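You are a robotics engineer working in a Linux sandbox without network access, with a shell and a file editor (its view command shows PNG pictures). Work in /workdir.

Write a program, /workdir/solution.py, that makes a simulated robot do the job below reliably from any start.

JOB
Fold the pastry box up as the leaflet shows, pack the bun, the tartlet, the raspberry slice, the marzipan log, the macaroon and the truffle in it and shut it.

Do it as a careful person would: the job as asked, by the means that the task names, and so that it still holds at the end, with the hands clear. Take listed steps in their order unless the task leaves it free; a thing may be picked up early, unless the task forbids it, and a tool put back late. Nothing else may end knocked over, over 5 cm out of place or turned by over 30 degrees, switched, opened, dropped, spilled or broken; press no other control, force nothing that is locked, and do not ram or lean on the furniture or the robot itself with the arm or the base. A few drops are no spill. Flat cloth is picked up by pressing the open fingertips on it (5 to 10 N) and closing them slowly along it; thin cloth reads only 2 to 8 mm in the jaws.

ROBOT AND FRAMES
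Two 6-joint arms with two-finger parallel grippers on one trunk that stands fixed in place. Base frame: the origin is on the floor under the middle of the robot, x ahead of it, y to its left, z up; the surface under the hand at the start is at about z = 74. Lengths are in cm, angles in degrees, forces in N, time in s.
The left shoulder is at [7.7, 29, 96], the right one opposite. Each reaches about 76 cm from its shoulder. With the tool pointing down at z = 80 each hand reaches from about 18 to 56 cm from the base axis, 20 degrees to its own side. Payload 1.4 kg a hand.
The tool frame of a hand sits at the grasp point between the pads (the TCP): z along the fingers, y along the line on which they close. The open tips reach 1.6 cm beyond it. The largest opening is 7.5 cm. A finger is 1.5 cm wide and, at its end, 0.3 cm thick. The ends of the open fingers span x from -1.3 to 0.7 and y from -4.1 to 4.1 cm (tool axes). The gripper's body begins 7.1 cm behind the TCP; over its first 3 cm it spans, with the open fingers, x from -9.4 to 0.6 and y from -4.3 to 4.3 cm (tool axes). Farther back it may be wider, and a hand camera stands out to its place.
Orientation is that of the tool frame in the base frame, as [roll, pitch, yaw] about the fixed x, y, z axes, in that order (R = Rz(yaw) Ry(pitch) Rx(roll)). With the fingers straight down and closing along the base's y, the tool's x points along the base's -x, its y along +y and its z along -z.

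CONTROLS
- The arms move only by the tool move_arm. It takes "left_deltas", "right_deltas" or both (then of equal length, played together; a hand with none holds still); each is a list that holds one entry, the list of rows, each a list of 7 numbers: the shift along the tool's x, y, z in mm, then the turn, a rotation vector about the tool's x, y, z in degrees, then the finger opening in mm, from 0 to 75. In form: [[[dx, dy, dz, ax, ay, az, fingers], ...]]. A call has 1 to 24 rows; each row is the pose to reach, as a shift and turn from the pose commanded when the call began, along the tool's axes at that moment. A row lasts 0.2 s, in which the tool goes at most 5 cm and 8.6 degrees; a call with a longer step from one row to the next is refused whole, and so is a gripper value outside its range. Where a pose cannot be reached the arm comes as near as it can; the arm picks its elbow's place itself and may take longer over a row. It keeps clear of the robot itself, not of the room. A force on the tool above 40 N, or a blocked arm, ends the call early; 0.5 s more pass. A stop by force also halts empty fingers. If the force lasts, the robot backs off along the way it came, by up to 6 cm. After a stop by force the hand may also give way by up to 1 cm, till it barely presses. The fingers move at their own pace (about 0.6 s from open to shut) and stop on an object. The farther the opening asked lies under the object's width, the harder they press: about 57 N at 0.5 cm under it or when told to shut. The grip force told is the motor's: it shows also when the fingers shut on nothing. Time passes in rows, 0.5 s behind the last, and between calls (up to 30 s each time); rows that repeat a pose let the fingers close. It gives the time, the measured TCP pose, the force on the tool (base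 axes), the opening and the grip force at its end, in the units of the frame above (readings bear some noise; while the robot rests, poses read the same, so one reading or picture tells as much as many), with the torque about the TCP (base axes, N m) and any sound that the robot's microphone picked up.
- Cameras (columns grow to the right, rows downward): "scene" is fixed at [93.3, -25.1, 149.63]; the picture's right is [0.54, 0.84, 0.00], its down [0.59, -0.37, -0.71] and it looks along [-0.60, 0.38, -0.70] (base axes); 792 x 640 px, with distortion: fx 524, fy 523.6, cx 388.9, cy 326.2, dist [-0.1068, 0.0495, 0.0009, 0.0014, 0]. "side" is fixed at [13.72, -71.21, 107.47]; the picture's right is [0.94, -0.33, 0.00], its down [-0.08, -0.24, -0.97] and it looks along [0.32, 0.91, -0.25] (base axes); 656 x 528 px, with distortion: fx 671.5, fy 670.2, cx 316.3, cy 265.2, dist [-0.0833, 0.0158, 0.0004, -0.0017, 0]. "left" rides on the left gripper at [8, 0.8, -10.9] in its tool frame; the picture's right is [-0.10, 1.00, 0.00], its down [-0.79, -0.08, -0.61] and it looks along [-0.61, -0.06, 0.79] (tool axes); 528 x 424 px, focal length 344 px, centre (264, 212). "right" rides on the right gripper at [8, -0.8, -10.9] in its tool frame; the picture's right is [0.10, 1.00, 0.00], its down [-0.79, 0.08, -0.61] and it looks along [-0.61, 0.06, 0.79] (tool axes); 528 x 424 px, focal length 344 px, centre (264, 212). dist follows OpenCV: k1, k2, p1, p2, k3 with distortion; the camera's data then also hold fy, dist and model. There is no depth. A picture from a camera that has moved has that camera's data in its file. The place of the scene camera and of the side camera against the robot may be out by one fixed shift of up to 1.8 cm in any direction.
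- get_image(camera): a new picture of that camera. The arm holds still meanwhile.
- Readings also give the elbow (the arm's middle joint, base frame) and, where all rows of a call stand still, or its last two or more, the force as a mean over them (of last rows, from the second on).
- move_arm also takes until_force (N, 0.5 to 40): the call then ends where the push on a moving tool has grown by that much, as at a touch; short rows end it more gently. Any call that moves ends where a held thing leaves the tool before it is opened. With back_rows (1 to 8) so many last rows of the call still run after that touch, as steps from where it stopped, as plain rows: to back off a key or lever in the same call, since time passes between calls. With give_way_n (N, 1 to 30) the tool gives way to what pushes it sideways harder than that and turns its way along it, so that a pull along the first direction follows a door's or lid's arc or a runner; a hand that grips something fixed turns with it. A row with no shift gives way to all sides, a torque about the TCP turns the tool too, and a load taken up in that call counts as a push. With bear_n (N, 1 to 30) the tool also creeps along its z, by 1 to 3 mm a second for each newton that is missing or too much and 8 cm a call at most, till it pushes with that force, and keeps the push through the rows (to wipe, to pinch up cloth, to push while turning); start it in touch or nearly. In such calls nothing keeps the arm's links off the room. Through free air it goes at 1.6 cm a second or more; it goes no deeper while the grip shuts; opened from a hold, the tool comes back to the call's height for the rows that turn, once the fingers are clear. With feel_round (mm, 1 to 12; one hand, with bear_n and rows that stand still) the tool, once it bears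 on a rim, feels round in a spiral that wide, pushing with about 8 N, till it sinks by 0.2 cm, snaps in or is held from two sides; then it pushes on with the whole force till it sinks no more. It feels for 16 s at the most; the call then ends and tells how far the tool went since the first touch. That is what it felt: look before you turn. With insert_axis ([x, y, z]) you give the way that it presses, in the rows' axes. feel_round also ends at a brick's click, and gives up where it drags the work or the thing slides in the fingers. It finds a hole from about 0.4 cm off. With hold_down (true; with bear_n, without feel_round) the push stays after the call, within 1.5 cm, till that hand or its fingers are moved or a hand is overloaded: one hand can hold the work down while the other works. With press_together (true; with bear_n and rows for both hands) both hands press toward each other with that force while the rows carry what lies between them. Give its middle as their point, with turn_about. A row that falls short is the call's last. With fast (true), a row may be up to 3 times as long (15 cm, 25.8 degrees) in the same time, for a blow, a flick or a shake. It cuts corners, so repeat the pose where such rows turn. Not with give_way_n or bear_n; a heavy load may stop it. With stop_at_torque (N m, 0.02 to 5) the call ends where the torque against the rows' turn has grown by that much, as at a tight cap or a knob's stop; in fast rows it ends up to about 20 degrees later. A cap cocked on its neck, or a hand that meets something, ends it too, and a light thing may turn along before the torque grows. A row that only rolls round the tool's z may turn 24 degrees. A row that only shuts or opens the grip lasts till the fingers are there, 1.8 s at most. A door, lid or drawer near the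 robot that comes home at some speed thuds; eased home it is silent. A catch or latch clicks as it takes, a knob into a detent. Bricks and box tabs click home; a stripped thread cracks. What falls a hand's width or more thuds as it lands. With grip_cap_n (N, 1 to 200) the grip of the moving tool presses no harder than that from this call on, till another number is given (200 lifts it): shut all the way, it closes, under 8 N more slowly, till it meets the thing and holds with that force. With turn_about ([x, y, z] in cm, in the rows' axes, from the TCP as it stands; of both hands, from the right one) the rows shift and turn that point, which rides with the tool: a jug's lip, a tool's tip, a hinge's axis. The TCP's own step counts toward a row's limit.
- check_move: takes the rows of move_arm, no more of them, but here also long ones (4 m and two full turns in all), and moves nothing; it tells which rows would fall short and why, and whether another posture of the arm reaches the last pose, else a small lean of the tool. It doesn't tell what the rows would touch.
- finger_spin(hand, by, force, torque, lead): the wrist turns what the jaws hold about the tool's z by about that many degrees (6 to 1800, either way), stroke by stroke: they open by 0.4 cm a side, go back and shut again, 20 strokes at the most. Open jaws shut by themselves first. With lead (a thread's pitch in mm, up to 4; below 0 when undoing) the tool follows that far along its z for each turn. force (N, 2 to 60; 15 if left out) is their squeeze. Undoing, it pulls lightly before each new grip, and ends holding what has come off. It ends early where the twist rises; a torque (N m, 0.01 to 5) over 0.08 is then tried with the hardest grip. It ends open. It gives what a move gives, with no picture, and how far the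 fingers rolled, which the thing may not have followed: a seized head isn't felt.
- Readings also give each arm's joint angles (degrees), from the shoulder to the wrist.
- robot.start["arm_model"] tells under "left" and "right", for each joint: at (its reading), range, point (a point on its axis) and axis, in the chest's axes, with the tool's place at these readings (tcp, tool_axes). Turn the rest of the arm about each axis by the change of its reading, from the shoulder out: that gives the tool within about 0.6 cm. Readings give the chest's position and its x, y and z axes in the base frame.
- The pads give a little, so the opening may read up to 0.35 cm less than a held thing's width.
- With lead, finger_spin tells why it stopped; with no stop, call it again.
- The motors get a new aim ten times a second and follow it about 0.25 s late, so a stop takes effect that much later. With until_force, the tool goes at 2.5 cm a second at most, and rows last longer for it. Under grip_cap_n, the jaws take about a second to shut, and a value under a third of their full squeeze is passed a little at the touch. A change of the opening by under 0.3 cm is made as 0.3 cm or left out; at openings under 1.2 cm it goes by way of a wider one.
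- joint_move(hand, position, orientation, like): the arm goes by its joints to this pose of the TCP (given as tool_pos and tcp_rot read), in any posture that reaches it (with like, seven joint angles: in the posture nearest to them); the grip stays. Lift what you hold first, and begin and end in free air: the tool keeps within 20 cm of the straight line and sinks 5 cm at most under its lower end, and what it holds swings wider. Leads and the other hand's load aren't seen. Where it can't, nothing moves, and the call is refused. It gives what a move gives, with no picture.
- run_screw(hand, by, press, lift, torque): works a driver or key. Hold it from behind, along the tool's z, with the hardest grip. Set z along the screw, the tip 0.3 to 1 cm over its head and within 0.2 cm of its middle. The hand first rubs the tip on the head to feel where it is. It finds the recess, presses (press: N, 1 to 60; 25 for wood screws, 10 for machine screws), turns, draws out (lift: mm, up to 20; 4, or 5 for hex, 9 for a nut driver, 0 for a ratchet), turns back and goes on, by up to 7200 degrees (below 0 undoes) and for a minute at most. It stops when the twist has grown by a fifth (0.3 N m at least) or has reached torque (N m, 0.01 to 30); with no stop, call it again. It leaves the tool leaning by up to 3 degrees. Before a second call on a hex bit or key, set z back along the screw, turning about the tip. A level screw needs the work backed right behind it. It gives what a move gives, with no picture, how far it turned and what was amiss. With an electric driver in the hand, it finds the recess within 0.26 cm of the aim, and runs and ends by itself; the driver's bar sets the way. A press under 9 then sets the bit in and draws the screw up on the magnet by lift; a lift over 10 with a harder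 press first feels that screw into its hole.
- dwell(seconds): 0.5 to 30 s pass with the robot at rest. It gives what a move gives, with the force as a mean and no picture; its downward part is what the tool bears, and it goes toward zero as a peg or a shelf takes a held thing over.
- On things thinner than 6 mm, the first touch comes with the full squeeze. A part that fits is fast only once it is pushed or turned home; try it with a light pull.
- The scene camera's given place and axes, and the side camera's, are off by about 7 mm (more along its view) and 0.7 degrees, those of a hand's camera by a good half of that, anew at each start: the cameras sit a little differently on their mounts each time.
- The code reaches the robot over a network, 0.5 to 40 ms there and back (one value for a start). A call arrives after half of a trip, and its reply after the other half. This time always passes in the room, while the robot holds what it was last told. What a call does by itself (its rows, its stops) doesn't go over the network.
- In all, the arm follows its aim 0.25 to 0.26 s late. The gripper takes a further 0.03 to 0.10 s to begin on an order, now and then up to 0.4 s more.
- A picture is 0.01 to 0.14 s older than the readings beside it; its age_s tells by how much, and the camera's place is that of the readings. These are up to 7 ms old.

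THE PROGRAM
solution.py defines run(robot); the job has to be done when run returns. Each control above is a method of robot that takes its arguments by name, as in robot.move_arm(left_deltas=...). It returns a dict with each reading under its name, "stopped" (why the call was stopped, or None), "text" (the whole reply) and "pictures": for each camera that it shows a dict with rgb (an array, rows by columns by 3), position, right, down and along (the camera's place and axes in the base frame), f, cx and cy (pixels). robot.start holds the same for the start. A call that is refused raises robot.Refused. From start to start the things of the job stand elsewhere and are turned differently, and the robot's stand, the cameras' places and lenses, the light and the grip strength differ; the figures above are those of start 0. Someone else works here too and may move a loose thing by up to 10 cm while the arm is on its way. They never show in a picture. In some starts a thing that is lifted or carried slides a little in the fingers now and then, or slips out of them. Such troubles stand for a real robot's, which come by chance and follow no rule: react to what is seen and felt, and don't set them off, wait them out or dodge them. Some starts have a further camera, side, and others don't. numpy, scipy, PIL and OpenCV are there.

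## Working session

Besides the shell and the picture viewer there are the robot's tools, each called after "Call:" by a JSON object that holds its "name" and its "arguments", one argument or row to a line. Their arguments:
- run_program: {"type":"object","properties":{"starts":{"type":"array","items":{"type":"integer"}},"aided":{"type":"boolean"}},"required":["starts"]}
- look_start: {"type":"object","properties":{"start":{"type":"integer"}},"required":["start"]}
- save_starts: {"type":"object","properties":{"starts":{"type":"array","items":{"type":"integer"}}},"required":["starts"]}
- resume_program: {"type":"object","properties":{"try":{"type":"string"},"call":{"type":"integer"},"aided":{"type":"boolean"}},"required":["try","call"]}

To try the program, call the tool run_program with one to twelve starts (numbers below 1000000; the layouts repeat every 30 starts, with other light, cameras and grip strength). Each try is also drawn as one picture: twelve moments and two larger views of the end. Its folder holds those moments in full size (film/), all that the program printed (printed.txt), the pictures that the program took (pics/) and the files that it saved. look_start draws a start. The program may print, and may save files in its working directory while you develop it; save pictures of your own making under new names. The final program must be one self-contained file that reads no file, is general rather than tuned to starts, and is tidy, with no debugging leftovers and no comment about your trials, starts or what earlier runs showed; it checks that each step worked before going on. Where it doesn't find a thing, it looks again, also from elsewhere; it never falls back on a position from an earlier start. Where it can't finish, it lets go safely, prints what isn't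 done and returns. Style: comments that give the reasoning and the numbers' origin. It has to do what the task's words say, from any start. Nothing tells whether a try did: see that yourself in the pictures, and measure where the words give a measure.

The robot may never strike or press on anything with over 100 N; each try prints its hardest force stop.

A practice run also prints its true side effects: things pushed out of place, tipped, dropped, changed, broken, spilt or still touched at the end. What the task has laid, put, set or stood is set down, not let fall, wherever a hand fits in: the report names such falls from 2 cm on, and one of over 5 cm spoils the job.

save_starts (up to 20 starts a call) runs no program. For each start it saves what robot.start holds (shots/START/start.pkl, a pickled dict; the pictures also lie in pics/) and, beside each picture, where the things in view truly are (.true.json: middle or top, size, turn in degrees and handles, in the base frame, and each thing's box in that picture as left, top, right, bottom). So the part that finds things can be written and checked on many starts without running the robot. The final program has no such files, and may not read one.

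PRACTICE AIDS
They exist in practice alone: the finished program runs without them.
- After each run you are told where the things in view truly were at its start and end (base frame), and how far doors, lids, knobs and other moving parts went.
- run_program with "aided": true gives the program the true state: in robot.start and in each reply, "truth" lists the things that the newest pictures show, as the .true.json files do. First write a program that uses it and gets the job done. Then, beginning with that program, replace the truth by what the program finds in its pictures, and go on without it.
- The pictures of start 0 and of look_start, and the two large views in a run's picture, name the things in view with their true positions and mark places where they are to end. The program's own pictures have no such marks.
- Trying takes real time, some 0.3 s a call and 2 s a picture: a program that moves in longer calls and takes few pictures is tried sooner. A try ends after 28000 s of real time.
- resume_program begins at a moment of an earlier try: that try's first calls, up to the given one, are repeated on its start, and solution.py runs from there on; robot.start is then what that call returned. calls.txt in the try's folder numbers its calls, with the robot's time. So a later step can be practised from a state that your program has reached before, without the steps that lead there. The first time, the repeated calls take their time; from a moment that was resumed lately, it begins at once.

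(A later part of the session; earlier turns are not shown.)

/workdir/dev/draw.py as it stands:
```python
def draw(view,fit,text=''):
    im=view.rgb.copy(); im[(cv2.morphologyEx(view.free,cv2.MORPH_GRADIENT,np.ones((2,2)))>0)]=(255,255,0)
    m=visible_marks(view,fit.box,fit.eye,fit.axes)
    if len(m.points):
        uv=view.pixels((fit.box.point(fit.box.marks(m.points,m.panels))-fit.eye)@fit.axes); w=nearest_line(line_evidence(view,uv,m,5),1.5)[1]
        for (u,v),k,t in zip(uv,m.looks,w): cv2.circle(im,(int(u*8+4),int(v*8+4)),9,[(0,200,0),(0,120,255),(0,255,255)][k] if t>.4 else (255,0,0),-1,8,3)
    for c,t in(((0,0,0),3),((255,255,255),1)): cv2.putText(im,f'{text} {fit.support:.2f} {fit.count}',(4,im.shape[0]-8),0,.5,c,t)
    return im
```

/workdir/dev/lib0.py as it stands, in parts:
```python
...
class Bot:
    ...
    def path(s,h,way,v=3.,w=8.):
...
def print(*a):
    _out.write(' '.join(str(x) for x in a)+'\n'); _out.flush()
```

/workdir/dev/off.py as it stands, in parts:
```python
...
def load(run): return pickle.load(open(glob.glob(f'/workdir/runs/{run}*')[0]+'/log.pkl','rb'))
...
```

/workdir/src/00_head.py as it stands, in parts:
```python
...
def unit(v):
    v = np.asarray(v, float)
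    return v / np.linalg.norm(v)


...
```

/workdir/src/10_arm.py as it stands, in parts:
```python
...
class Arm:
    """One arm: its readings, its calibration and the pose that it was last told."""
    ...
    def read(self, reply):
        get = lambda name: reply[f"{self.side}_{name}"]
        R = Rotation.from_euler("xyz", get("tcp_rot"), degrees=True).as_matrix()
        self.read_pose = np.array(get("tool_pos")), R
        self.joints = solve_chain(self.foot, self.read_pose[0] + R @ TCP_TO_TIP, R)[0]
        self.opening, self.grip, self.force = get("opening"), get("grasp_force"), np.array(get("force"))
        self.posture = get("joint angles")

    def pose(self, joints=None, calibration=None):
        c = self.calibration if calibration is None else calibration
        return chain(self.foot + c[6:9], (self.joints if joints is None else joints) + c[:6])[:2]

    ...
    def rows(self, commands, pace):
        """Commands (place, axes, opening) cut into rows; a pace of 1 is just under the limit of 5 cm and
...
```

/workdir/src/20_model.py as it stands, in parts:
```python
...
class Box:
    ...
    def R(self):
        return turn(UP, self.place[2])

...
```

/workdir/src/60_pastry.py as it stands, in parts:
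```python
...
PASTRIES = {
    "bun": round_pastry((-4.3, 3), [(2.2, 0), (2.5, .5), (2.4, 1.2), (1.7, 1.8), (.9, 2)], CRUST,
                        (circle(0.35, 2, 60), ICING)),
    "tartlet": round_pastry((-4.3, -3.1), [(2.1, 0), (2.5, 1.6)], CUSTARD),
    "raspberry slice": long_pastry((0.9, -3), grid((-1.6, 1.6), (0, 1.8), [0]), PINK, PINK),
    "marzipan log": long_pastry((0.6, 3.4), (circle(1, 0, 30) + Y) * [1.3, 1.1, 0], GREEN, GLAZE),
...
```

```bash
cd /workdir; cat src/10_arm.py
```

```text
# ---------------------------------------------------------------------------------------- the arms

# Link sizes are those of the robot's arm model.  The arm is a turret, three parallel pitch joints
# and a two-joint wrist; the fingertips lie 4.4 cm off the last joint's axis.
UPPER_ARM, FOREARM, WRIST_DROP = 26.4, np.array([24.5, 0, 6.0]), 7.4
WRIST_TO_TIP = np.array([4.4, 0, 18.23])
TCP_TO_TIP = np.array([0, 0, 1.6])
STRETCH = 51.3                                         # shoulder to pitch joint, just short of straight
RANGE = np.array([[-140, -88, -88, -178, -88, -118], [140, 118, 85, -4, 88, 118.0]])
PLATFORM = 15, 93                                      # the x and z within which the controller keeps the hands out
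STIFFNESS = np.array([80, 80, 80, 10, 10, 10.0])       # N m/rad: joint lag against the force read

# Points of the blocks that cover the trunk in pictures: the platform, the turrets, the post and its head.
TRUNK = [grid((-9, 16), range(-44, 45, 4), (80, 85)), grid((1, 11), (25, 35), (85, 96)),
         grid((1, 11), (-35, -25), (85, 96)), grid((-7.5, -1.5), (-3, 3), range(85, 156, 10)),
         grid((-4, 12), (-5, 5), (138, 152))]

# The left hand's camera in the tool frame (from the tips); the right one is its mirror image.
CAMERA_PLACE = np.array([8.01, 0.79, -12.54])
CAMERA_AXES = np.array([[-.0975, .9952, 0], [-.7869, -.077, -.6122], [-.6093, -.0598, .7907]]).T

# What the calibration seeks, and how large each part is apt to be: six joint offsets, a shift of
# the arm's foot, and a shift and a turn of the camera on its mount.
CALIBRATION_SPREAD = np.array([.5, .7, .7, 3, 2, 4, 1.5, 1.5, .8, .4, .4, .4, .4, .4, .4])

# A pose to reach with an opening in cm, and the force that the hand is to exert there, acting at a point.
Step = namedtuple("Step", "tip R opening force at", defaults=(None, None))


def chain(foot, q):
    """Tip pose, joint axes and points on them, for the joint angles q (arrays of them, too)."""
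    turret, *pitches, sway, spin = np.moveaxis(q, -1, 0)
    R = rotations(UP, turret)
    p = foot + R @ (2 * X)
    axes, points = [UP], [foot]
    for angle, link in zip(pitches, (UPPER_ARM * UP, FOREARM, -WRIST_DROP * UP)):
        axes.append(R[..., 1])
        points.append(p)
        R = R @ rotations(Y, angle)
        p = p + R @ link
    axes.append(R[..., 0])
    R = R @ rotations(X, sway)
    axes.append(R[..., 2])
    R = R @ rotations(UP, spin) @ DOWN
    return p + R @ WRIST_TO_TIP, R, axes, points + [p, p]


def solve_chain(foot, tip, R):
    """Joint angles for tip poses (arrays of them, too) and the stretch that they ask of the arm."""
    w = tip - R @ WRIST_TO_TIP - foot
    turret = np.degrees(np.arctan2(w[..., 1], w[..., 0]))
    M = rotations(UP, -turret) @ R @ DOWN
    pitch = np.degrees(np.arctan2(M[..., 0, 2], M[..., 2, 2]))
    sway = np.degrees(np.arcsin(np.clip(-M[..., 1, 2], -1, 1)))
    spin = np.degrees(np.arctan2(M[..., 1, 0], M[..., 1, 1]))
    out = np.hypot(w[..., 0], w[..., 1]) - 2 + WRIST_DROP * sin(pitch)
    up = w[..., 2] + WRIST_DROP * cos(pitch)
    stretch, fore = np.hypot(out, up), np.linalg.norm(FOREARM)
    bend = np.arccos(np.clip((stretch ** 2 - UPPER_ARM ** 2 - fore ** 2) / (2 * UPPER_ARM * fore), -1, 1))
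    shoulder = np.degrees(np.arctan2(out, up) - np.arctan2(fore * np.sin(bend), UPPER_ARM + fore * np.cos(bend)))
    elbow = np.degrees(bend - np.arctan2(FOREARM[0], FOREARM[2]))
    return np.stack([turret, shoulder, elbow, pitch - shoulder - elbow, sway, spin], -1), stretch


class Arm:
    """One arm: its readings, its calibration and the pose that it was last told."""

    def __init__(self, side, start):
        self.side = side
        sign = 1 if side == "left" else -1
        self.foot = np.array([6, 30 * sign, 95.99])
        self.camera_place = CAMERA_PLACE * [1, sign, 1]
        self.camera_axes = CAMERA_AXES * np.outer([1, sign, 1], [sign, 1, 1])
        self.calibration = np.zeros(15)
        self.read(start)
        self.aim, self.sure = self.read_pose, True        # the last command, and whether it is known exactly
        self.aim_opening = min(self.opening, 7.5)

    def read(self, reply):
        get = lambda name: reply[f"{self.side}_{name}"]
        R = Rotation.from_euler("xyz", get("tcp_rot"), degrees=True).as_matrix()
        self.read_pose = np.array(get("tool_pos")), R
        self.joints = solve_chain(self.foot, self.read_pose[0] + R @ TCP_TO_TIP, R)[0]
        self.opening, self.grip, self.force = get("opening"), get("grasp_force"), np.array(get("force"))
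        self.posture = get("joint angles")

    def pose(self, joints=None, calibration=None):
        c = self.calibration if calibration is None else calibration
        return chain(self.foot + c[6:9], (self.joints if joints is None else joints) + c[:6])[:2]

    def camera(self, joints=None, calibration=None):
        c = self.calibration if calibration is None else calibration
        tip, R = self.pose(joints, c)
        return tip + R @ (self.camera_place + c[9:12]), R @ turn(c[12:], 1) @ self.camera_axes

    def parts(self):
        """Corners of convex bodies that cover the arm: two fingers (wedges), the hand, the links."""
        tip, R, _, joints = chain(self.foot + self.calibration[6:9], self.joints + self.calibration[:6])
        finger = np.array([(.7, 0, 0), (-.6, 0, 0), (.7, .3, 0), (-.6, .3, 0), (.7, 0, -8.6), (.7, 2.8, -8.6),
                           (.7, 2.8, -6.9), (-9.4, 0, -6.9), (-9.4, 2.8, -6.9)]) + self.opening / 2 * Y
        hand = [finger, finger * [1, -1, 1], grid((-9.4, 1), (-5, 5), (-18, -8.6)), grid((0, 10), (-3, 3), (-16, -10))]
        link = grid(*[(-3.5, 3.5)] * 3)
        links = [np.r_[a + link, b + link] for a, b in zip(joints[1:4], joints[2:5])]
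        return [tip + part @ R.T for part in hand] + links

    def joints_for(self, tip, R):
        q, stretch = solve_chain(self.foot + self.calibration[6:9], tip, R)
        return q - self.calibration[:6], stretch

    def margin(self, tip, R):
        """How far poses lie within the arm's range, in degrees (1 cm of stretch or of room counts as 4)."""
        q, stretch = self.joints_for(tip, R)
        low, high = self.limits()
        return np.minimum(4 * np.minimum(STRETCH - stretch, self.room(q)), np.minimum(q - low, high - q).min(-1))

    def room(self, q):
        """The room that the controller, going by the readings, has left between the hand and the platform
        under the shoulders.  The balls are those that match the answers of check_move."""
        tip, R, _, joints = chain(self.foot, q)
        balls = [(joints[3], 7), (joints[4], 7), (tip + R @ self.camera_place, 5)]
        balls += [(tip + R @ [-4.4, y, -10], 6) for y in (4, -4)]
        to_platform = lambda p: np.hypot(np.maximum(p[..., 0] - PLATFORM[0], 0), np.maximum(p[..., 2] - PLATFORM[1], 0))
        to_turret = lambda p: np.linalg.norm((p - self.foot)[..., :2], axis=-1) - 5
        return np.min([np.minimum(to_platform(p), to_turret(p)) - radius for p, radius in balls], 0)

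    def limits(self):
        """The stops hold for the true angles, and the controller minds them in the read ones."""
        return RANGE[0] - np.minimum(self.calibration[:6], 0), RANGE[1] - np.maximum(self.calibration[:6], 0)

    def strain(self, step):
        """How far a step's force puts the command from the hand.  At about 1 the arm counts as blocked."""
        (p, R), (p0, R0) = self.command(step), self.command(step._replace(force=None))
        return max(np.linalg.norm(p - p0) / 15, np.linalg.norm(turn_vector(R @ R0.T)) / 28)

    def nearest_joints(self, tip, R, shifts=(0,)):
        """Joint angles within range for a pose, if need be leaning otherwise or shifted outward.  High up, a hand
        that leans inward has to come more upright, and so has one that leans outward near the platform."""
        if self.margin(tip, R) < 1:
            out, changes = unit((tip - self.foot) * [1, 1, 0]), grid(shifts, range(-30, 46, 2))
            tips, turns = tip + changes[:, :1] * out, rotations(np.cross(out, UP), changes[:, 1]) @ R
            best = (np.minimum(self.margin(tips, turns), 2) - abs(changes) @ [0.15, 0.05]).argmax()
            tip, R = tips[best], turns[best]
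        low, high = self.limits()
        return np.clip(self.joints_for(tip, R)[0], low + 1, high - 1)

    def command(self, step):
        """The TCP pose to ask for.  The joints are springs, so a force is had by aiming each joint
        beyond its place by the torque that the force needs there."""
        if step.force is None or not step.force.any():
            return self.tcp_pose(self.nearest_joints(step.tip, step.R))
        q = self.joints_for(step.tip, step.R)[0]
        _, _, axes, points = chain(self.foot + self.calibration[6:9], q + self.calibration[:6])
        at = step.tip if step.at is None else step.at
        torque = np.cross(axes, at - np.array(points)) @ step.force / 100
        return self.tcp_pose(q + np.degrees(torque / STIFFNESS))

    def tcp_pose(self, q):
        tip, R = chain(self.foot, np.clip(q, RANGE[0] + 0.5, RANGE[1] - 0.5))[:2]
        return tip - R @ TCP_TO_TIP, R

    def rows(self, commands, pace):
        """Commands (place, axes, opening) cut into rows; a pace of 1 is just under the limit of 5 cm and
        8.6 degrees a row.  Bringing the rows within the joints' range may make them longer again."""
        def cut(commands, pace):
            p0, R0 = self.aim
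            for p, R, opening in commands:
                change = turn_vector(R0.T @ R)
                count = int(max(np.linalg.norm(p - p0) / 4.7, np.linalg.norm(change) / 8.2) / pace) + 1
                yield from ((p0 + (p - p0) * share, R0 @ turn(change, share), opening)
                            for share in np.arange(1, count + 1) / count)
                p0, R0 = p, R

        in_range = lambda p, R: self.tcp_pose(solve_chain(self.foot, p + R @ TCP_TO_TIP, R)[0])
        return list(cut([(*in_range(p, R), opening) for p, R, opening in cut(commands, pace)], 1.03))

    def deltas(self, rows):
        p0, R0 = self.aim
        return [np.r_[10 * R0.T @ (p - p0), turn_vector(R0.T @ R), np.clip(10 * opening, 0, 75)].tolist()
                for p, R, opening in rows]


class Body:
    """Both arms, and the calls that move them."""

    def __init__(self, robot):
        self.robot = robot
        self.left, self.right = Arm("left", robot.start), Arm("right", robot.start)
        self.heard = ""

    def take(self, reply):
        self.left.read(reply)
        self.right.read(reply)
        self.heard += reply["text"]
        return reply

    def stopped(self, moving, before):
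        """A stop sets both arms' commands to where the hands were at that moment."""
        for arm in (self.left, self.right):
            arm.aim, arm.sure = arm.read_pose if arm is moving else before[arm], False

    def move(self, arm, steps, pace=0.7, carrying=False, along=(), **options):
        """Runs one arm through the steps, and the other one through a few `along` with it.  A stop or a
        pose out of reach is Trouble.  The robot also stops when card merely slides between the fingers;
        that counts only while `carrying`."""
        other = self.right if arm is self.left else self.left
        plans = {a: a.rows([(*a.command(step), step.opening) for step in todo], pace)
                 for a, todo in ((arm, steps), (other, along)) if todo}
        kept = plans[other][-1][:2] if along else other.aim
        for _ in range(8):
            while plans[arm]:
                count, before = min(len(plans[arm]), 24), {a: a.read_pose for a in (arm, other)}
                parts = {a: (rows + rows[-1:] * count)[:count] for a, rows in plans.items()}
                deltas = {a.side + "_deltas": [a.deltas(rows)] for a, rows in parts.items()}
                try:
                    reply = self.take(self.robot.move_arm(**deltas, **options))
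                except self.robot.Refused as refusal:
                    raise Trouble(refusal)
                for a, rows in parts.items():
                    a.aim, a.aim_opening = rows[-1][:2], rows[-1][2]
                if reply["stopped"]:
                    break
                if "out of reach" in reply["text"]:
                    arm.aim, arm.sure = arm.read_pose, False
                    raise Trouble(f"the {arm.side} hand fell short of a pose")
                plans = {arm: plans[arm][24:]}
            else:
                return
            self.stopped(arm, before)
            slipped = re.search(r"in row (\d+).*left the tool", reply["stopped"])
            if carrying or not slipped:
                break
            again = other.rows([(*kept, other.aim_opening)], 1)
            rest = plans[arm][int(slipped[1]) - 1:]
            plans = {arm: arm.rows(rest + rest[-1:] * (len(again) - len(rest)), 1), other: again}
        raise Trouble(reply["stopped"])

    def anchor(self, arm):
        """Moves are counted from the last command, which a stop leaves known to half a centimetre only.
        A joint move names its pose outright, and so makes it exact again.  Only in free air."""
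        place, R = arm.aim
        pose = dict(position=place.tolist(), orientation=Rotation.from_matrix(R).as_euler("xyz", degrees=True).tolist())
        try:
            reply = self.take(self.robot.joint_move(hand=arm.side, like=arm.posture, **pose))
            arm.sure = not reply["stopped"]
        except self.robot.Refused:
            arm.aim = arm.read_pose

    def settle(self, arm, step):
        """Friction leaves the wrist joints up to 2 degrees short.  Aiming as far beyond brings them
        home, and the same friction then keeps them there."""
        goal = arm.joints_for(step.tip, step.R)[0]
        if np.linalg.norm(arm.pose()[0] - step.tip) > 0.25 or abs(goal - arm.joints).max() > 1:
            beyond = Step(*arm.pose(goal + np.clip(goal - arm.joints, -3, 3)), step.opening)
            self.move(arm, [beyond] * 3 + [step])

    def wait(self, seconds):
        before = {arm: arm.read_pose for arm in (self.left, self.right)}
        reply = self.take(self.robot.dwell(seconds=seconds))
        if reply["stopped"]:
            self.stopped(None, before)
            raise Trouble(reply["stopped"])

    def travel(self, arm, goal, height, **options):
        """To a pose by way of a safe height over the table.  The wrist joints go straight to their
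        new angles, so that the last one unwinds the way that it can."""
        over = lambda tip, R: arm.nearest_joints(np.r_[tip[:2], max(tip[2], TABLE + height)], R, range(0, 12, 2))
        q0, q1 = over(*arm.pose()), over(goal.tip, goal.R)
        count = int(max(np.abs(q1 - q0).max() / 5.5, np.linalg.norm(goal.tip - arm.pose()[0]) / 3.5)) + 1
        steps = [Step(*arm.pose(q0), arm.aim_opening)]
        if not arm.sure:
            self.move(arm, steps)
            self.anchor(arm)
        steps += [Step(*arm.pose(over(*arm.pose(q))), goal.opening) for q in np.linspace(q0, q1, count + 1)[1:]]
        self.move(arm, steps + [goal], pace=1, **options)
```

```bash
cd /workdir; cat dev/l.sh; bash dev/l.sh 101_start3017 668 778 | cut -c1-200
```

```text
#!/bin/bash
# l.sh run_start from to
awk -v a=$2 -v b=$3 '($1+0>=a && $1+0<=b) || ($1=="NOTE" && $2>=a && $2<=b)' /workdir/runs/$1/out.txt | cut -c1-${W:-118}; echo
668 r 4.2,-40.6,19.03 z-4,-15 o7.48 g0 f-1,-1,0
670 r 5.4,-38.9,5.79 z21,6 o7.48 g0 f-0,0,2
672 r 5.3,-38.9,3.62 z21,7 o7.18 g0 f1,-0,1
673 r 5.3,-39.0,3.41 z21,7 o7.18 g0 f2,1,-0
674 r 5.4,-38.9,1.12 z21,7 o7.18 g0 f0,-0,2
675 r 5.3,-39.0,0.94 z21,7 o4.46 g2 f-1,-0,1
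   NOTE 676 stopped in row 3 (right hand): the held thing left the tool; the commanded pose is now the measured one
676 r 5.4,-38.9,4.20 z20,7 o1.26 g0 f1,-0,-0
677 r 5.4,-38.8,4.19 z20,7 o0.00 g42 f-0,-0,-0
678 r 3.5,-39.4,11.56 z20,7 o0.00 g42 f1,0,-3
679 r 3.5,-39.3,22.47 z20,7 o0.00 g42 f-3,-1,-2
680 r 3.4,-39.4,22.49 z20,6 o0.00 g41 f0,0,-0
681 r 4.0,-40.5,19.00 z-4,-14 o7.48 g0 f-6,-2,-1
683 r 5.6,-39.2,5.97 z21,7 o7.48 g0 f0,-0,1
684 r 5.3,-39.2,5.48 z21,7 o7.48 g0 f-4,-1,-1
686 r 5.3,-39.2,3.66 z21,7 o7.18 g0 f-0,0,1
687 r 5.5,-39.1,1.21 z21,7 o7.18 g0 f0,-0,2
688 r 5.5,-39.2,1.21 z21,7 o3.83 g2 f-0,0,1
   NOTE 689 stopped in row 3 (right hand): the held thing left the tool; the commanded pose is now the measured one
689 r 5.5,-38.9,4.19 z21,7 o1.77 g0 f-3,-1,2
690 r 5.5,-39.0,4.21 z21,7 o0.00 g0 f-0,-0,-0
691 r 3.6,-39.6,11.57 z20,7 o0.00 g0 f-5,1,-3
692 r 3.5,-39.5,22.54 z20,7 o0.00 g0 f-4,-1,-4
693 r 3.5,-39.6,22.61 z20,7 o0.00 g0 f-1,0,-2
694 r 4.2,-40.7,19.04 z-4,-15 o7.50 g0 f5,2,3
696 r 6.1,-39.2,5.95 z21,7 o7.50 g0 f1,1,2
697 r 6.0,-39.2,5.51 z21,7 o7.50 g0 f1,1,0
699 r 5.9,-39.2,3.67 z21,7 o7.20 g0 f-0,0,2
700 r 5.9,-39.2,3.49 z21,7 o7.20 g0 f0,0,1
701 r 5.9,-39.2,1.14 z21,7 o7.20 g0 f1,-0,2
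702 r 5.9,-39.1,0.99 z21,7 o3.99 g13 f-0,0,0
703 r 1.2,-10.7,6.60 z2,22 o3.44 g7 f-8,-11,-1 T=81.7 I=97.4 @31.0,29.1,3.6 t0
704 r 0.2,-10.5,6.79 z1,22 o3.44 g7 f-4,-8,-0 @30.5,30.6,1.6 t0
705 r 0.2,-10.8,6.48 z0,22 o3.44 g7 f2,5,-0 @30.4,31.1,1.6 t0
708 r 10.0,-52.6,4.32 z20,7 o3.44 g7 f3,1,-0 B=40 L=6
709 r 9.9,-52.7,4.26 z20,7 o3.44 g8 f3,1,-1
710 r 9.9,-52.7,4.48 z21,7 o3.44 g8 f-1,0,0
711 r 10.2,-52.7,1.23 z21,7 o3.29 g4 f1,-0,3
712 r 10.2,-52.6,1.30 z21,7 o5.47 g0 f-0,-0,1
713 r 9.9,-52.8,6.86 z20,7 o5.47 g0 f-2,0,-4
714 r 10.0,-52.7,7.16 z21,7 o0.00 g0 f-0,0,-0
715 r -8.1,-76.3,21.86 z-0,0 o0.00 g0 f-2,2,-2
716 l -5.8,14.6,22.55 z-0,0 o0.00 g42 f1,-0,-2
717 l -5.7,14.6,22.61 z-0,0 o0.00 g42 f-0,-1,-1
718 l -8.3,-21.5,22.54 z12,6 o0.00 g41 f1,-0,1
720 l -0.0,-4.6,23.10 z-2,-6 o0.00 g42 f-4,-0,-2
721 l 4.1,1.2,22.60 z-0,-14 o0.00 g42 f1,-0,1
723 l -5.7,14.4,21.88 z0,-0 o0.00 g42 f2,1,2
725 l -5.6,10.3,17.29 z7,-12 o0.00 g42 f1,1,3
727 l -4.1,-0.1,23.34 z1,-6 o0.00 g42 f-3,0,-2
728 l 2.3,-4.9,19.34 z0,-0 o0.00 g41 f1,1,2
730 l 2.3,-4.9,27.03 z7,-1 o0.00 g42 f1,-0,-3
731 l 2.5,-0.3,24.49 z2,-1 o3.40 g0 f-2,1,-2
732 l 9.4,1.3,7.82 z0,-0 o3.40 g0 f2,0,2
734 l 9.3,1.2,6.73 z0,-0 o3.40 g0 f0,0,1
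735 l 9.1,1.3,2.69 z0,-0 o0.21 g54 f-1,0,1 @30.7,31.1,1.6 t0
736 l 9.2,1.1,2.78 z0,-0 o0.21 g54 f-3,2,0 @33.7,17.4,1.6 t0
737 l 9.1,1.1,2.81 z0,-0 o0.21 g54 f-2,2,0
738 l 9.0,1.3,7.68 z-0,0 o3.01 g0 f3,-2,-0
739 l -0.6,11.7,17.31 z-0,-14 o0.00 g40 f2,-2,2
741 l -10.6,-1.1,23.10 z5,3 o0.00 g40 f3,-3,2
742 l -12.9,-6.5,22.50 z12,7 o0.00 g41 f2,-1,1
744 l -8.6,28.5,22.07 z0,0 o0.00 g40 f1,-0,2
745 r 5.5,-41.8,22.85 z1,-13 o7.48 g0 f-8,-4,-4
746 r 5.9,-40.4,19.11 z-4,-15 o7.48 g0 f-3,-1,-1
748 r 7.5,-38.7,5.91 z21,7 o7.48 g0 f1,0,4
749 r 7.3,-38.7,5.60 z21,7 o7.48 g0 f-1,1,0
751 r 7.3,-38.7,3.66 z21,7 o7.18 g0 f0,1,1
752 r 7.3,-38.7,3.44 z21,7 o7.18 g0 f5,0,-1
753 r 7.3,-38.7,1.20 z21,7 o7.18 g0 f-1,1,2
754 r 7.2,-38.7,1.09 z21,7 o3.96 g3 f-1,0,1
   NOTE 755 stopped in row 3 (right hand): the held thing left the tool; the commanded pose is now the measured one
755 r 7.4,-38.4,4.32 z21,7 o2.29 g0 f-2,-0,0
756 r 7.4,-38.4,4.32 z21,7 o0.00 g10 f-0,0,0
757 r 5.5,-39.0,11.65 z20,7 o0.00 g10 f-0,0,-3
758 r 5.3,-39.0,22.29 z20,7 o0.00 g10 f-1,-1,-2
759 r 5.4,-39.0,22.55 z20,7 o0.00 g10 f1,-0,-1
760 r 6.6,-40.2,19.12 z-0,-15 o7.48 g0 f1,1,2
762 r 7.8,-38.7,6.04 z21,6 o7.48 g0 f-0,1,2
763 r 7.5,-38.7,5.48 z20,7 o7.48 g0 f1,0,-1
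765 r 7.6,-38.7,3.71 z21,7 o7.18 g0 f-1,0,1
766 r 7.4,-38.8,3.43 z21,7 o7.18 g0 f3,1,-1
767 r 7.5,-38.7,1.11 z21,7 o7.18 g0 f-3,1,2
768 r 7.4,-38.8,1.02 z21,7 o3.74 g7 f-0,0,1
769 r -0.6,0.9,6.65 z3,22 o3.46 g7 f-6,-9,-1
770 r -4.0,4.0,6.73 z1,22 o3.46 g8 f-2,-4,-0
772 r -3.9,4.2,1.39 z1,22 o3.46 g7 f1,2,6
773 r -3.9,4.2,1.23 z1,22 o5.46 g0 f-0,-1,2
774 r -4.0,3.8,6.07 z0,21 o5.46 g0 f-0,-0,-1
775 r -4.0,4.0,6.76 z0,22 o0.00 g42 f0,0,-1
776 r -7.8,-6.0,15.23 z4,14 o7.50 g0 f1,3,1
778 r -4.0,-36.4,19.12 z-7,-13 o7.50 g0 f-3,-2,0
```

```bash
cd /workdir; cat > dev/t70.py <<'EOF'
# every grip on a pastry: opening, force, what followed, where the pastry truly was against the believed tip
exec(open('/workdir/dev/off.py').read())
import pickle
out=[]
for d in sorted(sum([glob.glob(f'/workdir/runs/{a}_*') for a in sys.argv[1:]],[])):
    run=d.split('/')[-1]
    if not os.path.exists(d+'/log.pkl'): continue
    cache=d+'/grips.pkl'
    if os.path.exists(cache): out+=pickle.load(open(cache,'rb')); continue
    log=load(run); E={e[0]:e for e in log}; rows=[]
    picks=[e[0] for e in log if e[1]=='move_arm' and e[2].get('grip_cap_n',99)<7 and 'right_deltas' in e[2] and e[2]['right_deltas'][0][-1][6]<60]
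    for p in picks:
        if p+1 not in E or 'right_tool_pos' not in E[p-1][3]: continue
        a=Arm('right',E[p][3]); a.calibration=E[p][4]['cal'][1]; tip,R=a.pose()
        T0,T1=E[p-1][5],E[p][5]
        name=min((k for k in PASTRIES if k in T0),key=lambda k:np.linalg.norm(np.array(T0[k]['centre'][:2])-tip[:2]))
        h=unit(-R[:,0]*[1,1,0]); c0=np.array(T0[name]['centre']); c1=np.array(T1[name]['centre'])
        nxt=[E[k] for k in range(p+1,p+9) if k in E and E[k][1]=='move_arm']
        seq=[(e[3]['right_opening'],e[3]['right_grasp_force'],e[3]['stopped'],e[5][name]['tilt'],e[5][name]['centre'][2]) for e in nxt]
        rows.append(dict(run=run,p=p,name=name,cap=E[p][2]['grip_cap_n'],reach=np.linalg.norm((tip-a.foot)[:2]),lean=np.degrees(np.arcsin(R[:,2]@h)),push=(c1-c0)@h,side=(c1-c0)@R[:,1],
             ahead=(tip-c0)@h,z=tip[2]-T0[name]['foot_top_z'][0],o=E[p][3]['right_opening'],g=E[p][3]['right_grasp_force'],seq=seq,dt=E[p][3]['t']-E[p-1][3]['t'],foot=T1[name]['foot_top_z'][0]-T0[name]['foot_top_z'][0],cal=a.calibration,
             full=max(e[3].get('right_grasp_force',0) for e in log if e[1]=='move_arm')))
    pickle.dump(rows,open(cache,'wb')); out+=rows; del log,E
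pickle.dump(out,open('/tmp/grips.pkl','wb'))
EOF
python dev/t70.py 096 097 098 099 101; cat > dev/t71.py <<'EOF'
import pickle,sys
for r in pickle.load(open('/tmp/grips.pkl','rb')):
    if r['name'][:3] in sys.argv[1:]:
        s=r['seq']
        print(r['run'][:3],r['run'][-4:],r['p'],r['name'][:3],'cap%.1f'%r['cap'],'R%.0f l%.0f'%(r['reach'],r['lean']),'ah%.1f z%.2f'%(r['ahead'],r['z']),'push%.1f,%.1f'%(r['push'],r['side']),'dt%.1f'%r['dt'],'o%.2f g%.1f'%(r['o'],r['g']),'|',' '.join('%.2f/%.1f%s t%d'%(a,b,'!' if c else '',t) for a,b,c,t,z in s[:2]),'F%.0f'%r['full'])
EOF
python dev/t71.py bun
```

```text
096 2010 727 bun cap3.5 R44 l22 ah0.4 z0.43 push-0.0,-0.1 dt2.3 o4.42 g6.1 | 4.02/5.0 t1 4.02/4.4 t1 F57
096 2014 708 bun cap3.5 R57 l35 ah-2.2 z0.73 push1.9,-0.1 dt5.1 o0.00 g1.2 | 7.17/0.1 t0 7.45/0.1 t0 F55
096 2014 719 bun cap3.5 R59 l35 ah-2.3 z0.78 push1.7,-0.1 dt5.3 o0.00 g2.3 | 7.22/0.1 t0 7.50/0.1 t0 F55
096 2014 730 bun cap3.5 R60 l35 ah-2.3 z0.71 push1.9,-0.1 dt5.1 o0.00 g0.0 | 7.17/0.1 t0 7.48/0.0 t0 F55
096 2014 741 bun cap3.5 R62 l38 ah-2.5 z0.37 push2.0,-0.2 dt5.1 o0.00 g14.1 | 7.20/0.1 t13 7.50/0.0 t13 F55
096 2014 758 bun cap3.5 R63 l38 ah-3.0 z1.61 push1.0,-0.3 dt5.2 o0.00 g10.9 | 7.22/0.0 t0 7.50/0.1 t0 F55
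096 2014 769 bun cap3.5 R65 l43 ah-2.7 z0.77 push1.3,0.3 dt5.1 o0.00 g4.2 | 7.14/0.0 t0 7.45/0.1 t0 F55
096 2016 651 bun cap3.5 R49 l22 ah-1.7 z0.32 push0.0,0.1 dt2.3 o4.42 g4.0 | 4.03/5.0 t2 4.03/5.2 t2 F54
096 2017 625 bun cap3.5 R55 l22 ah0.7 z0.38 push-0.0,-0.1 dt2.3 o4.38 g4.1 | 4.02/5.4 t1 4.02/5.8 t1 F53
096 2018 656 bun cap3.5 R51 l22 ah-0.6 z0.56 push0.1,0.1 dt2.5 o4.39 g6.7 | 4.32/2.7 t1 4.32/2.7 t0 F52
096 2021 639 bun cap3.5 R26 l22 ah-0.6 z0.22 push-0.1,-0.1 dt2.3 o4.45 g5.8 | 3.95/6.4 t2 3.95/6.1 t1 F55
096 2022 714 bun cap3.5 R31 l34 ah-1.8 z0.36 push0.1,-0.1 dt2.3 o4.52 g11.2 | 4.37/3.0 t2 4.37/2.7 t2 F60
096 2023 793 bun cap3.5 R46 l22 ah-1.1 z0.38 push0.0,0.0 dt2.4 o4.41 g4.3 | 4.36/2.5 t1 4.36/2.4 t1 F58
096 2024 647 bun cap3.5 R38 l22 ah0.6 z0.27 push0.0,0.0 dt2.3 o4.40 g3.6 | 4.37/2.3 t1 4.37/2.6 t1 F60
096 2025 670 bun cap3.5 R64 l38 ah0.8 z0.38 push-0.0,-0.1 dt2.3 o4.50 g10.1 | 4.34/2.6 t2 4.34/2.8 t2 F58
097 2018 796 bun cap3.5 R51 l22 ah-0.9 z0.37 push0.0,0.0 dt2.4 o4.49 g8.1 | 6.57/0.0 t0 4.29/5.4 t0 F39
097 2018 798 bun cap2.0 R50 l22 ah-1.0 z0.36 push0.0,0.0 dt2.5 o4.29 g5.4 | 4.22/3.7 t0 4.22/3.1 t0 F39
097 2018 804 bun cap3.5 R51 l22 ah-1.0 z0.57 push-0.1,-0.0 dt2.1 o4.42 g11.7 | 4.26/3.7 t0 4.26/2.7 t1 F39
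097 2018 810 bun cap2.0 R50 l22 ah-0.9 z0.53 push0.0,0.0 dt2.5 o4.26 g5.0 | 4.22/2.9 t0 4.22/3.1 t0 F39
099 2012 695 bun cap3.5 R48 l34 ah0.3 z0.45 push-0.0,-0.1 dt2.4 o4.41 g4.3 | 4.37/2.2 t2 4.37/2.4 t1 F61
099 2014 727 bun cap3.5 R57 l35 ah-2.5 z0.72 push2.0,-0.1 dt4.9 o0.00 g36.7 | 7.48/0.0 t0 7.48/0.1 t0 F55
099 2014 739 bun cap3.5 R59 l34 ah-1.9 z-0.20 push0.0,0.0 dt2.1 o4.54 g7.8 | 4.03/5.4 t2 4.03/5.1 t2 F55
099 2018 648 bun cap3.5 R51 l22 ah-0.8 z0.55 push0.0,0.0 dt2.4 o4.46 g7.8 | 4.36/2.0 t1 4.36/2.2 t1 F52
099 2019 683 bun cap3.5 R29 l22 ah-0.4 z0.25 push0.0,-0.1 dt2.3 o4.41 g3.8 | 4.37/2.1 t1 4.37/2.3 t2 F55
099 2026 705 bun cap3.5 R27 l22 ah-1.6 z0.28 push-0.1,-0.1 dt2.3 o4.37 g4.0 | 4.33/2.2 t1 4.33/2.2 t1 F53
099 2028 706 bun cap3.5 R17 l-14 ah-0.0 z0.42 push0.0,0.0 dt2.3 o4.42 g4.8 | 1.46/0.0! t0 0.00/0.0 t0 F51
099 2028 719 bun cap3.5 R17 l-10 ah-1.9 z0.35 push0.0,0.0 dt2.3 o4.40 g4.6 | 4.01/5.0 t14 4.01/4.4 t27 F51
099 2030 856 bun cap3.5 R44 l22 ah-1.3 z0.32 push0.0,-0.1 dt2.3 o4.40 g4.6 | 4.35/2.5 t1 4.35/2.2 t1 F58
099 2032 691 bun cap3.5 R47 l22 ah-2.0 z0.79 push0.4,-0.1 dt2.7 o4.14 g1.8 | 1.15/0.0! t0 0.00/1.1 t0 F54
099 2032 706 bun cap3.5 R47 l22 ah-2.2 z0.22 push-0.0,-0.1 dt2.3 o4.36 g2.5 | 4.36/2.8 t1 4.36/2.3 t1 F54
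099 2033 646 bun cap3.5 R44 l22 ah0.0 z0.38 push0.0,0.0 dt2.3 o4.55 g1.4 | 4.19/2.8 t1 4.19/2.9 t1 F60
099 2036 703 bun cap3.5 R37 l22 ah0.7 z0.34 push0.0,-0.1 dt2.3 o4.40 g5.2 | 4.34/2.8 t1 4.34/2.5 t1 F51
099 2039 697 bun cap3.5 R35 l34 ah-0.4 z0.51 push0.0,0.0 dt2.3 o4.40 g5.5 | 4.36/2.2 t1 4.36/2.1 t1 F59
101 3004 661 bun cap3.5 R57 l34 ah-2.7 z0.51 push0.0,-0.1 dt2.1 o4.55 g2.0 | 4.22/3.5 t2 4.22/3.8 t2 F55
101 3006 572 bun cap3.5 R50 l22 ah-1.6 z0.39 push0.1,-0.0 dt2.3 o4.56 g2.7 | 1.64/0.0! t0 0.00/4.2 t0 F53
101 3006 586 bun cap3.5 R50 l22 ah-1.6 z0.51 push0.1,-0.1 dt2.3 o4.21 g5.0 | 1.64/0.1! t0 0.00/25.3 t0 F53
101 3006 600 bun cap3.5 R50 l22 ah-1.4 z0.80 push0.2,-0.0 dt3.0 o3.78 g4.6 | 1.17/0.0! t0 0.00/0.1 t0 F53
101 3006 615 bun cap3.5 R48 l22 ah-1.0 z0.45 push-0.0,-0.2 dt2.3 o4.41 g3.3 | 4.06/5.3 t1 4.06/4.5 t1 F53
101 3012 738 bun cap3.5 R32 l22 ah-1.3 z0.33 push-0.0,-0.3 dt2.3 o4.50 g3.5 | 4.12/4.3 t2 4.12/4.2 t2 F60
101 3017 675 bun cap3.5 R36 l22 ah0.2 z0.29 push-0.0,-0.3 dt2.5 o4.46 g1.5 | 1.26/0.1! t0 0.00/41.8 t0 F54
101 3017 688 bun cap3.5 R37 l22 ah0.3 z0.56 push0.5,-0.2 dt3.0 o3.83 g1.6 | 1.77/0.1! t0 0.00/0.0 t0 F54
101 3017 702 bun cap3.5 R37 l22 ah0.2 z0.34 push-0.0,-0.1 dt3.1 o3.99 g13.4 | 3.44/7.1 t27 3.44/7.4 t25 F54
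101 3017 754 bun cap3.5 R37 l22 ah0.1 z0.44 push0.0,0.0 dt2.7 o3.96 g3.0 | 2.29/0.0! t0 0.00/10.1 t0 F54
101 3017 768 bun cap3.5 R37 l22 ah0.3 z0.37 push-0.1,-0.1 dt3.2 o3.74 g7.1 | 3.46/7.3 t9 3.46/7.6 t10 F54
101 3019 722 bun cap3.5 R33 l22 ah0.3 z0.45 push0.0,0.0 dt2.3 o4.44 g5.6 | 4.38/2.3 t2 4.38/2.5 t2 F54
101 3027 759 bun cap3.5 R51 l22 ah-0.5 z0.38 push0.0,0.2 dt2.3 o4.51 g10.7 | 4.35/2.6 t1 4.35/2.7 t1 F54
```

```bash
cd /workdir; timeout 550 python dev/t55.py 101 2>&1 | cut -c1-120; python dev/t71.py ras
```

```text
3004 661 bun reach 57 lean 34 push 0.0 freez -0.13 tip-found 0.3 z 0.75 raw 1.90 o 4.55
3004 678 tart reach 53 lean 22 push -0.0 freez -0.37 tip-found -0.0 z 0.64 raw 1.59 o 4.85
3004 696 rasp reach 50 lean 22 push 0.1 freez -0.33 tip-found 0.0 z 0.65 raw 1.62 o 2.92
3004 715 marz reach 45 lean 26 push -0.0 freez -0.65 tip-found 0.2 z 0.67 raw 1.71 o 2.44
3004 732 maca reach 42 lean 34 push -0.0 freez -0.75 tip-found 0.2 z 0.60 raw 1.73 o 3.55
3004 754 truf reach 37 lean 34 push -0.1 freez -0.63 tip-found 0.5 z 0.54 raw 1.68 o 3.11
3006 572 bun reach 50 lean 22 push 0.1 freez -0.05 tip-found 0.3 z 0.66 raw 1.16 o 4.56
3006 586 bun reach 50 lean 22 push 0.1 freez -0.06 tip-found 0.3 z 0.69 raw 1.19 o 4.21
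3006 600 bun reach 50 lean 22 push 0.2 freez -0.06 tip-found 0.4 z 0.67 raw 1.17 o 3.78
3006 615 bun reach 48 lean 22 push -0.0 freez -0.21 tip-found 0.7 z 0.64 raw 1.14 o 4.41
3006 641 tart reach 40 lean 22 push 0.0 freez -0.28 tip-found 0.4 z 0.54 raw 1.02 o 4.76
3006 662 rasp reach 51 lean 22 push -0.1 freez -0.39 tip-found 0.1 z 0.67 raw 1.16 o 2.92
3006 682 marz reach 42 lean 30 push 0.0 freez -0.52 tip-found 0.5 z 0.59 raw 0.98 o 2.50
3006 701 maca reach 54 lean 34 push 1.1 freez -0.74 tip-found 0.4 z 0.67 raw 1.10 o 0.00
3006 712 maca reach 56 lean 34 push 0.0 freez -0.75 tip-found 1.3 z 0.33 raw 0.77 o 3.55
3006 732 truf reach 47 lean 34 push 0.0 freez 0.41 tip-found 0.1 z 1.00 raw 1.40 o 3.08
3012 738 bun reach 32 lean 22 push -0.0 freez -0.07 tip-found 0.1 z 0.45 raw 0.45 o 4.50
3012 757 tart reach 25 lean 22 push 0.0 freez -0.32 tip-found 0.0 z 0.44 raw 0.46 o 4.84
3012 777 rasp reach 38 lean 22 push 0.0 freez -0.33 tip-found 0.3 z 0.48 raw 0.45 o 2.60
3012 794 marz reach 31 lean 6 push 0.0 freez -0.36 tip-found 0.2 z 0.52 raw 0.59 o 2.54
3012 808 marz reach 32 lean 22 push 0.0 freez -0.22 tip-found -0.1 z 0.43 raw 0.51 o 2.51
3012 826 maca reach 44 lean 34 push 0.1 freez -0.58 tip-found 0.5 z 0.55 raw 0.57 o 3.56
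3012 844 truf reach 39 lean 34 push -0.0 freez 0.39 tip-found -0.8 z 1.44 raw 1.42 o 3.10
3017 675 bun reach 37 lean 22 push -0.0 freez -0.30 tip-found 0.4 z 0.47 raw 1.03 o 4.46
3017 688 bun reach 37 lean 22 push 0.5 freez -0.23 tip-found 0.3 z 0.56 raw 1.11 o 3.83
3017 702 bun reach 37 lean 22 push -0.0 freez -0.19 tip-found 0.2 z 0.49 raw 1.04 o 3.99
3017 754 bun reach 37 lean 22 push 0.0 freez -0.78 tip-found 0.2 z 0.55 raw 1.10 o 3.96
3017 768 bun reach 37 lean 22 push -0.1 freez -0.76 tip-found 0.4 z 0.46 raw 1.02 o 3.74
3017 786 tart reach 29 lean 22 push 0.0 freez -0.30 tip-found 0.1 z 0.46 raw 0.99 o 4.84
3017 805 rasp reach 42 lean 22 push -0.0 freez -0.36 tip-found 0.4 z 0.60 raw 1.13 o 2.81
3017 823 marz reach 36 lean 26 push -0.0 freez -0.43 tip-found 0.5 z 0.44 raw 0.94 o 2.46
3017 842 maca reach 48 lean 34 push 0.0 freez -0.84 tip-found 0.5 z 0.63 raw 1.22 o 3.30
3017 863 truf reach 43 lean 22 push 0.1 freez -0.26 tip-found 0.2 z 0.58 raw 1.15 o 3.09
3019 722 bun reach 33 lean 22 push 0.0 freez 0.05 tip-found 0.1 z 0.57 raw 0.58 o 4.44
3019 741 tart reach 38 lean 22 push -0.0 freez -0.04 tip-found 0.1 z 0.60 raw 0.64 o 4.83
3019 761 rasp reach 42 lean 22 push 0.0 freez -0.20 tip-found 0.1 z 0.69 raw 0.92 o 2.76
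3019 779 marz reach 45 lean 26 push 0.0 freez -0.40 tip-found 0.5 z 0.59 raw 0.80 o 2.45
3019 812 maca reach 46 lean 34 push -0.0 freez -0.71 tip-found 0.3 z 0.57 raw 0.53 o 3.57
3019 829 truf reach 52 lean 34 push -0.0 freez 0.34 tip-found -1.2 z 1.47 raw 1.48 o 3.11
3027 759 bun reach 51 lean 22 push -0.0 freez 0.17 tip-found 0.1 z 0.69 raw 1.20 o 4.51
3027 779 tart reach 44 lean 22 push -0.0 freez -0.04 tip-found 0.1 z 0.60 raw 1.07 o 4.77
3027 808 rasp reach 51 lean 22 push 0.0 freez -0.23 tip-found 0.3 z 0.69 raw 1.15 o 2.86
3027 829 marz reach 50 lean 26 push 0.0 freez -0.18 tip-found 0.4 z 0.71 raw 1.12 o 2.53
3027 849 maca reach 63 lean 34 push 0.0 freez -0.18 tip-found 0.1 z 0.87 raw 1.57 o 3.55
3027 869 truf reach 57 lean 34 push -0.1 freez 0.77 tip-found -0.9 z 1.60 raw 2.28 o 3.09
096 2010 766 ras cap2.0 R48 l22 ah0.6 z0.43 push0.0,0.0 dt2.3 o2.93 g1.4 | 2.93/2.1 t5 2.93/1.2 t1 F57
096 2010 796 ras cap2.0 R48 l22 ah0.3 z0.34 push-0.0,0.1 dt2.3 o2.70 g4.6 | 2.69/4.6 t4 2.69/4.3 t1 F57
096 2016 692 ras cap2.0 R51 l22 ah-1.5 z0.41 push0.0,-0.2 dt2.3 o2.94 g0.5 | 2.94/1.5 t0 2.94/2.1 t0 F54
096 2017 690 ras cap2.0 R47 l22 ah0.2 z0.34 push0.1,-0.2 dt2.2 o2.83 g3.2 | 2.83/2.5 t9 2.83/2.3 t6 F53
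096 2018 693 ras cap2.0 R45 l22 ah-0.7 z0.41 push-0.1,-0.0 dt2.9 o2.67 g5.3 | 2.05/16.3 t2 2.01/5.2 t0 F52
096 2021 676 ras cap2.0 R31 l22 ah-0.4 z0.42 push-0.0,-0.1 dt2.3 o2.74 g3.8 | 2.74/3.5 t4 2.74/3.4 t2 F55
096 2022 758 ras cap2.0 R37 l22 ah-1.9 z0.31 push0.0,-0.1 dt2.3 o2.68 g4.6 | 2.68/4.1 t4 2.68/4.2 t1 F60
096 2023 830 ras cap2.0 R54 l34 ah-0.8 z0.44 push-0.1,0.0 dt2.3 o2.93 g1.6 | 2.93/1.7 t14 2.93/1.6 t8 F58
096 2024 690 ras cap2.0 R37 l6 ah0.4 z0.34 push-0.0,-0.1 dt2.6 o2.66 g4.5 | 2.66/4.7 t9 2.66/4.5 t9 F60
096 2025 711 ras cap2.0 R58 l34 ah-0.1 z0.42 push-0.0,-0.2 dt2.3 o3.01 g3.0 | 0.19/0.1! t0 0.00/44.8 t0 F58
096 2025 725 ras cap2.0 R57 l34 ah0.0 z0.30 push-0.0,0.1 dt2.3 o3.04 g2.8 | 3.04/2.2 t1 3.04/3.0 t1 F58
097 2018 656 ras cap2.0 R45 l22 ah-0.8 z0.47 push-0.1,-0.1 dt2.3 o2.94 g1.3 | 4.85/0.1 t0 2.67/5.1 t0 F39
097 2018 658 ras cap2.0 R45 l22 ah-0.9 z0.39 push0.1,0.0 dt2.5 o2.67 g5.1 | 2.67/5.3 t0 2.67/4.3 t1 F39
097 2018 664 ras cap2.0 R45 l22 ah-0.9 z0.41 push0.0,0.0 dt1.9 o2.90 g2.2 | 2.90/1.6 t0 2.90/1.8 t1 F39
097 2018 670 ras cap2.0 R45 l22 ah-0.8 z0.46 push0.0,0.0 dt1.7 o2.74 g6.3 | 2.71/4.0 t0 2.71/4.2 t0 F39
097 2018 676 ras cap3.5 R45 l22 ah-0.8 z0.39 push0.0,-0.1 dt1.9 o2.64 g5.9 | 2.64/5.3 t0 2.64/5.3 t0 F39
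097 2018 682 ras cap3.5 R45 l22 ah-0.7 z0.42 push0.0,-0.1 dt1.9 o2.97 g2.2 | 2.94/2.9! t0 2.90/1.7 t0 F39
097 2018 688 ras cap3.5 R45 l22 ah-0.7 z0.45 push0.0,-0.1 dt2.4 o2.61 g5.6 | 2.61/6.0 t0 2.61/6.0 t1 F39
097 2018 694 ras cap2.0 R45 l22 ah-0.6 z0.41 push0.0,0.0 dt1.9 o2.94 g1.0 | 2.94/1.2 t0 2.94/1.7 t0 F39
097 2018 700 ras cap3.5 R45 l22 ah-0.6 z0.46 push0.0,0.0 dt2.2 o2.67 g4.2 | 2.67/4.9 t0 2.67/5.2 t0 F39
097 2018 701 ras cap3.5 R45 l22 ah-0.7 z0.46 push0.0,0.0 dt0.7 o2.67 g4.9 | 2.67/5.2 t0 2.67/4.7 t0 F39
097 2018 707 ras cap3.5 R45 l22 ah-0.7 z0.43 push-0.1,-0.0 dt2.3 o2.61 g5.2 | 2.90/2.0 t0 2.90/1.9 t0 F39
097 2018 708 ras cap3.5 R45 l22 ah-0.6 z0.35 push0.0,0.0 dt1.3 o2.90 g2.0 | 2.90/1.9 t0 2.90/2.0 t0 F39
097 2018 721 ras cap3.5 R45 l22 ah-0.6 z0.41 push0.0,-0.1 dt2.2 o2.64 g5.0 | 2.67/5.0 t0 2.67/5.2 t0 F39
097 2018 722 ras cap3.5 R45 l22 ah-0.7 z0.40 push0.0,0.0 dt0.8 o2.67 g5.0 | 2.67/5.2 t0 2.64/4.7 t0 F39
099 2012 731 ras cap2.0 R42 l22 ah1.0 z0.31 push0.0,0.0 dt2.9 o2.61 g5.7 | 2.61/5.3 t0 2.61/5.9 t0 F61
099 2014 803 ras cap2.0 R49 l22 ah-1.4 z-0.12 push0.0,-0.2 dt2.7 o2.69 g5.3 | 2.69/4.5 t0 2.69/4.1 t1 F55
099 2018 695 ras cap2.0 R48 l22 ah-0.8 z0.27 push0.0,-0.1 dt2.3 o2.81 g10.3 | 2.67/5.0 t0 2.67/5.1 t0 F52
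099 2019 726 ras cap2.0 R31 l22 ah-0.9 z0.38 push0.0,-0.2 dt2.6 o2.69 g4.2 | 2.69/4.6 t2 2.69/4.7 t1 F55
099 2026 741 ras cap2.0 R32 l22 ah-1.9 z0.35 push-0.0,-0.1 dt2.3 o2.85 g2.4 | 2.85/2.4 t1 2.85/2.4 t1 F53
099 2028 759 ras cap2.0 R25 l22 ah-1.4 z0.32 push-0.0,-0.2 dt2.5 o2.75 g3.9 | 2.75/3.1 t8 2.75/3.8 t6 F51
099 2030 893 ras cap2.0 R37 l22 ah-1.5 z0.31 push0.1,0.1 dt3.0 o2.59 g5.9 | 2.59/6.4 t6 2.59/6.4 t0 F58
099 2032 746 ras cap2.0 R38 l22 ah0.3 z0.37 push0.0,-0.2 dt2.3 o2.70 g4.5 | 2.70/3.6 t11 2.70/3.7 t7 F54
099 2032 777 ras cap2.0 R38 l22 ah0.2 z0.38 push-0.0,-0.1 dt2.3 o2.70 g6.0 | 2.66/4.5 t11 2.66/5.1 t7 F54
099 2033 681 ras cap2.0 R37 l22 ah-0.1 z0.29 push0.0,0.0 dt2.1 o2.72 g7.0 | 2.67/4.3 t0 2.67/5.0 t0 F60
099 2036 740 ras cap2.0 R41 l22 ah0.8 z0.33 push0.0,0.0 dt2.3 o2.94 g1.5 | 2.94/1.6 t0 2.94/1.7 t0 F51
099 2039 735 ras cap2.0 R27 l22 ah1.0 z0.45 push-0.4,0.0 dt4.0 o2.68 g4.3 | 2.72/4.2 t1 2.72/4.8 t1 F59
101 3004 696 ras cap2.0 R50 l22 ah-2.9 z0.48 push0.1,-0.1 dt2.4 o2.92 g1.0 | 2.92/1.8 t1 2.92/1.4 t1 F55
101 3006 662 ras cap2.0 R51 l22 ah-1.7 z0.37 push-0.1,-0.1 dt2.3 o2.92 g1.2 | 2.92/1.3 t1 2.92/1.9 t1 F53
101 3012 777 ras cap2.0 R38 l22 ah-0.6 z0.33 push0.0,-0.1 dt2.9 o2.60 g5.8 | 2.60/6.3 t5 2.60/5.9 t1 F60
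101 3017 805 ras cap2.0 R42 l22 ah0.6 z0.40 push-0.0,-0.2 dt2.3 o2.81 g4.7 | 2.76/3.1 t5 2.76/3.2 t2 F54
101 3019 761 ras cap2.0 R42 l22 ah1.1 z0.46 push0.0,0.0 dt2.2 o2.76 g7.9 | 2.69/4.4 t1 2.69/4.0 t0 F54
101 3027 808 ras cap2.0 R51 l22 ah-0.1 z0.30 push0.0,-0.1 dt2.1 o2.86 g6.3 | 2.70/4.6 t4 2.70/4.3 t1 F54
```

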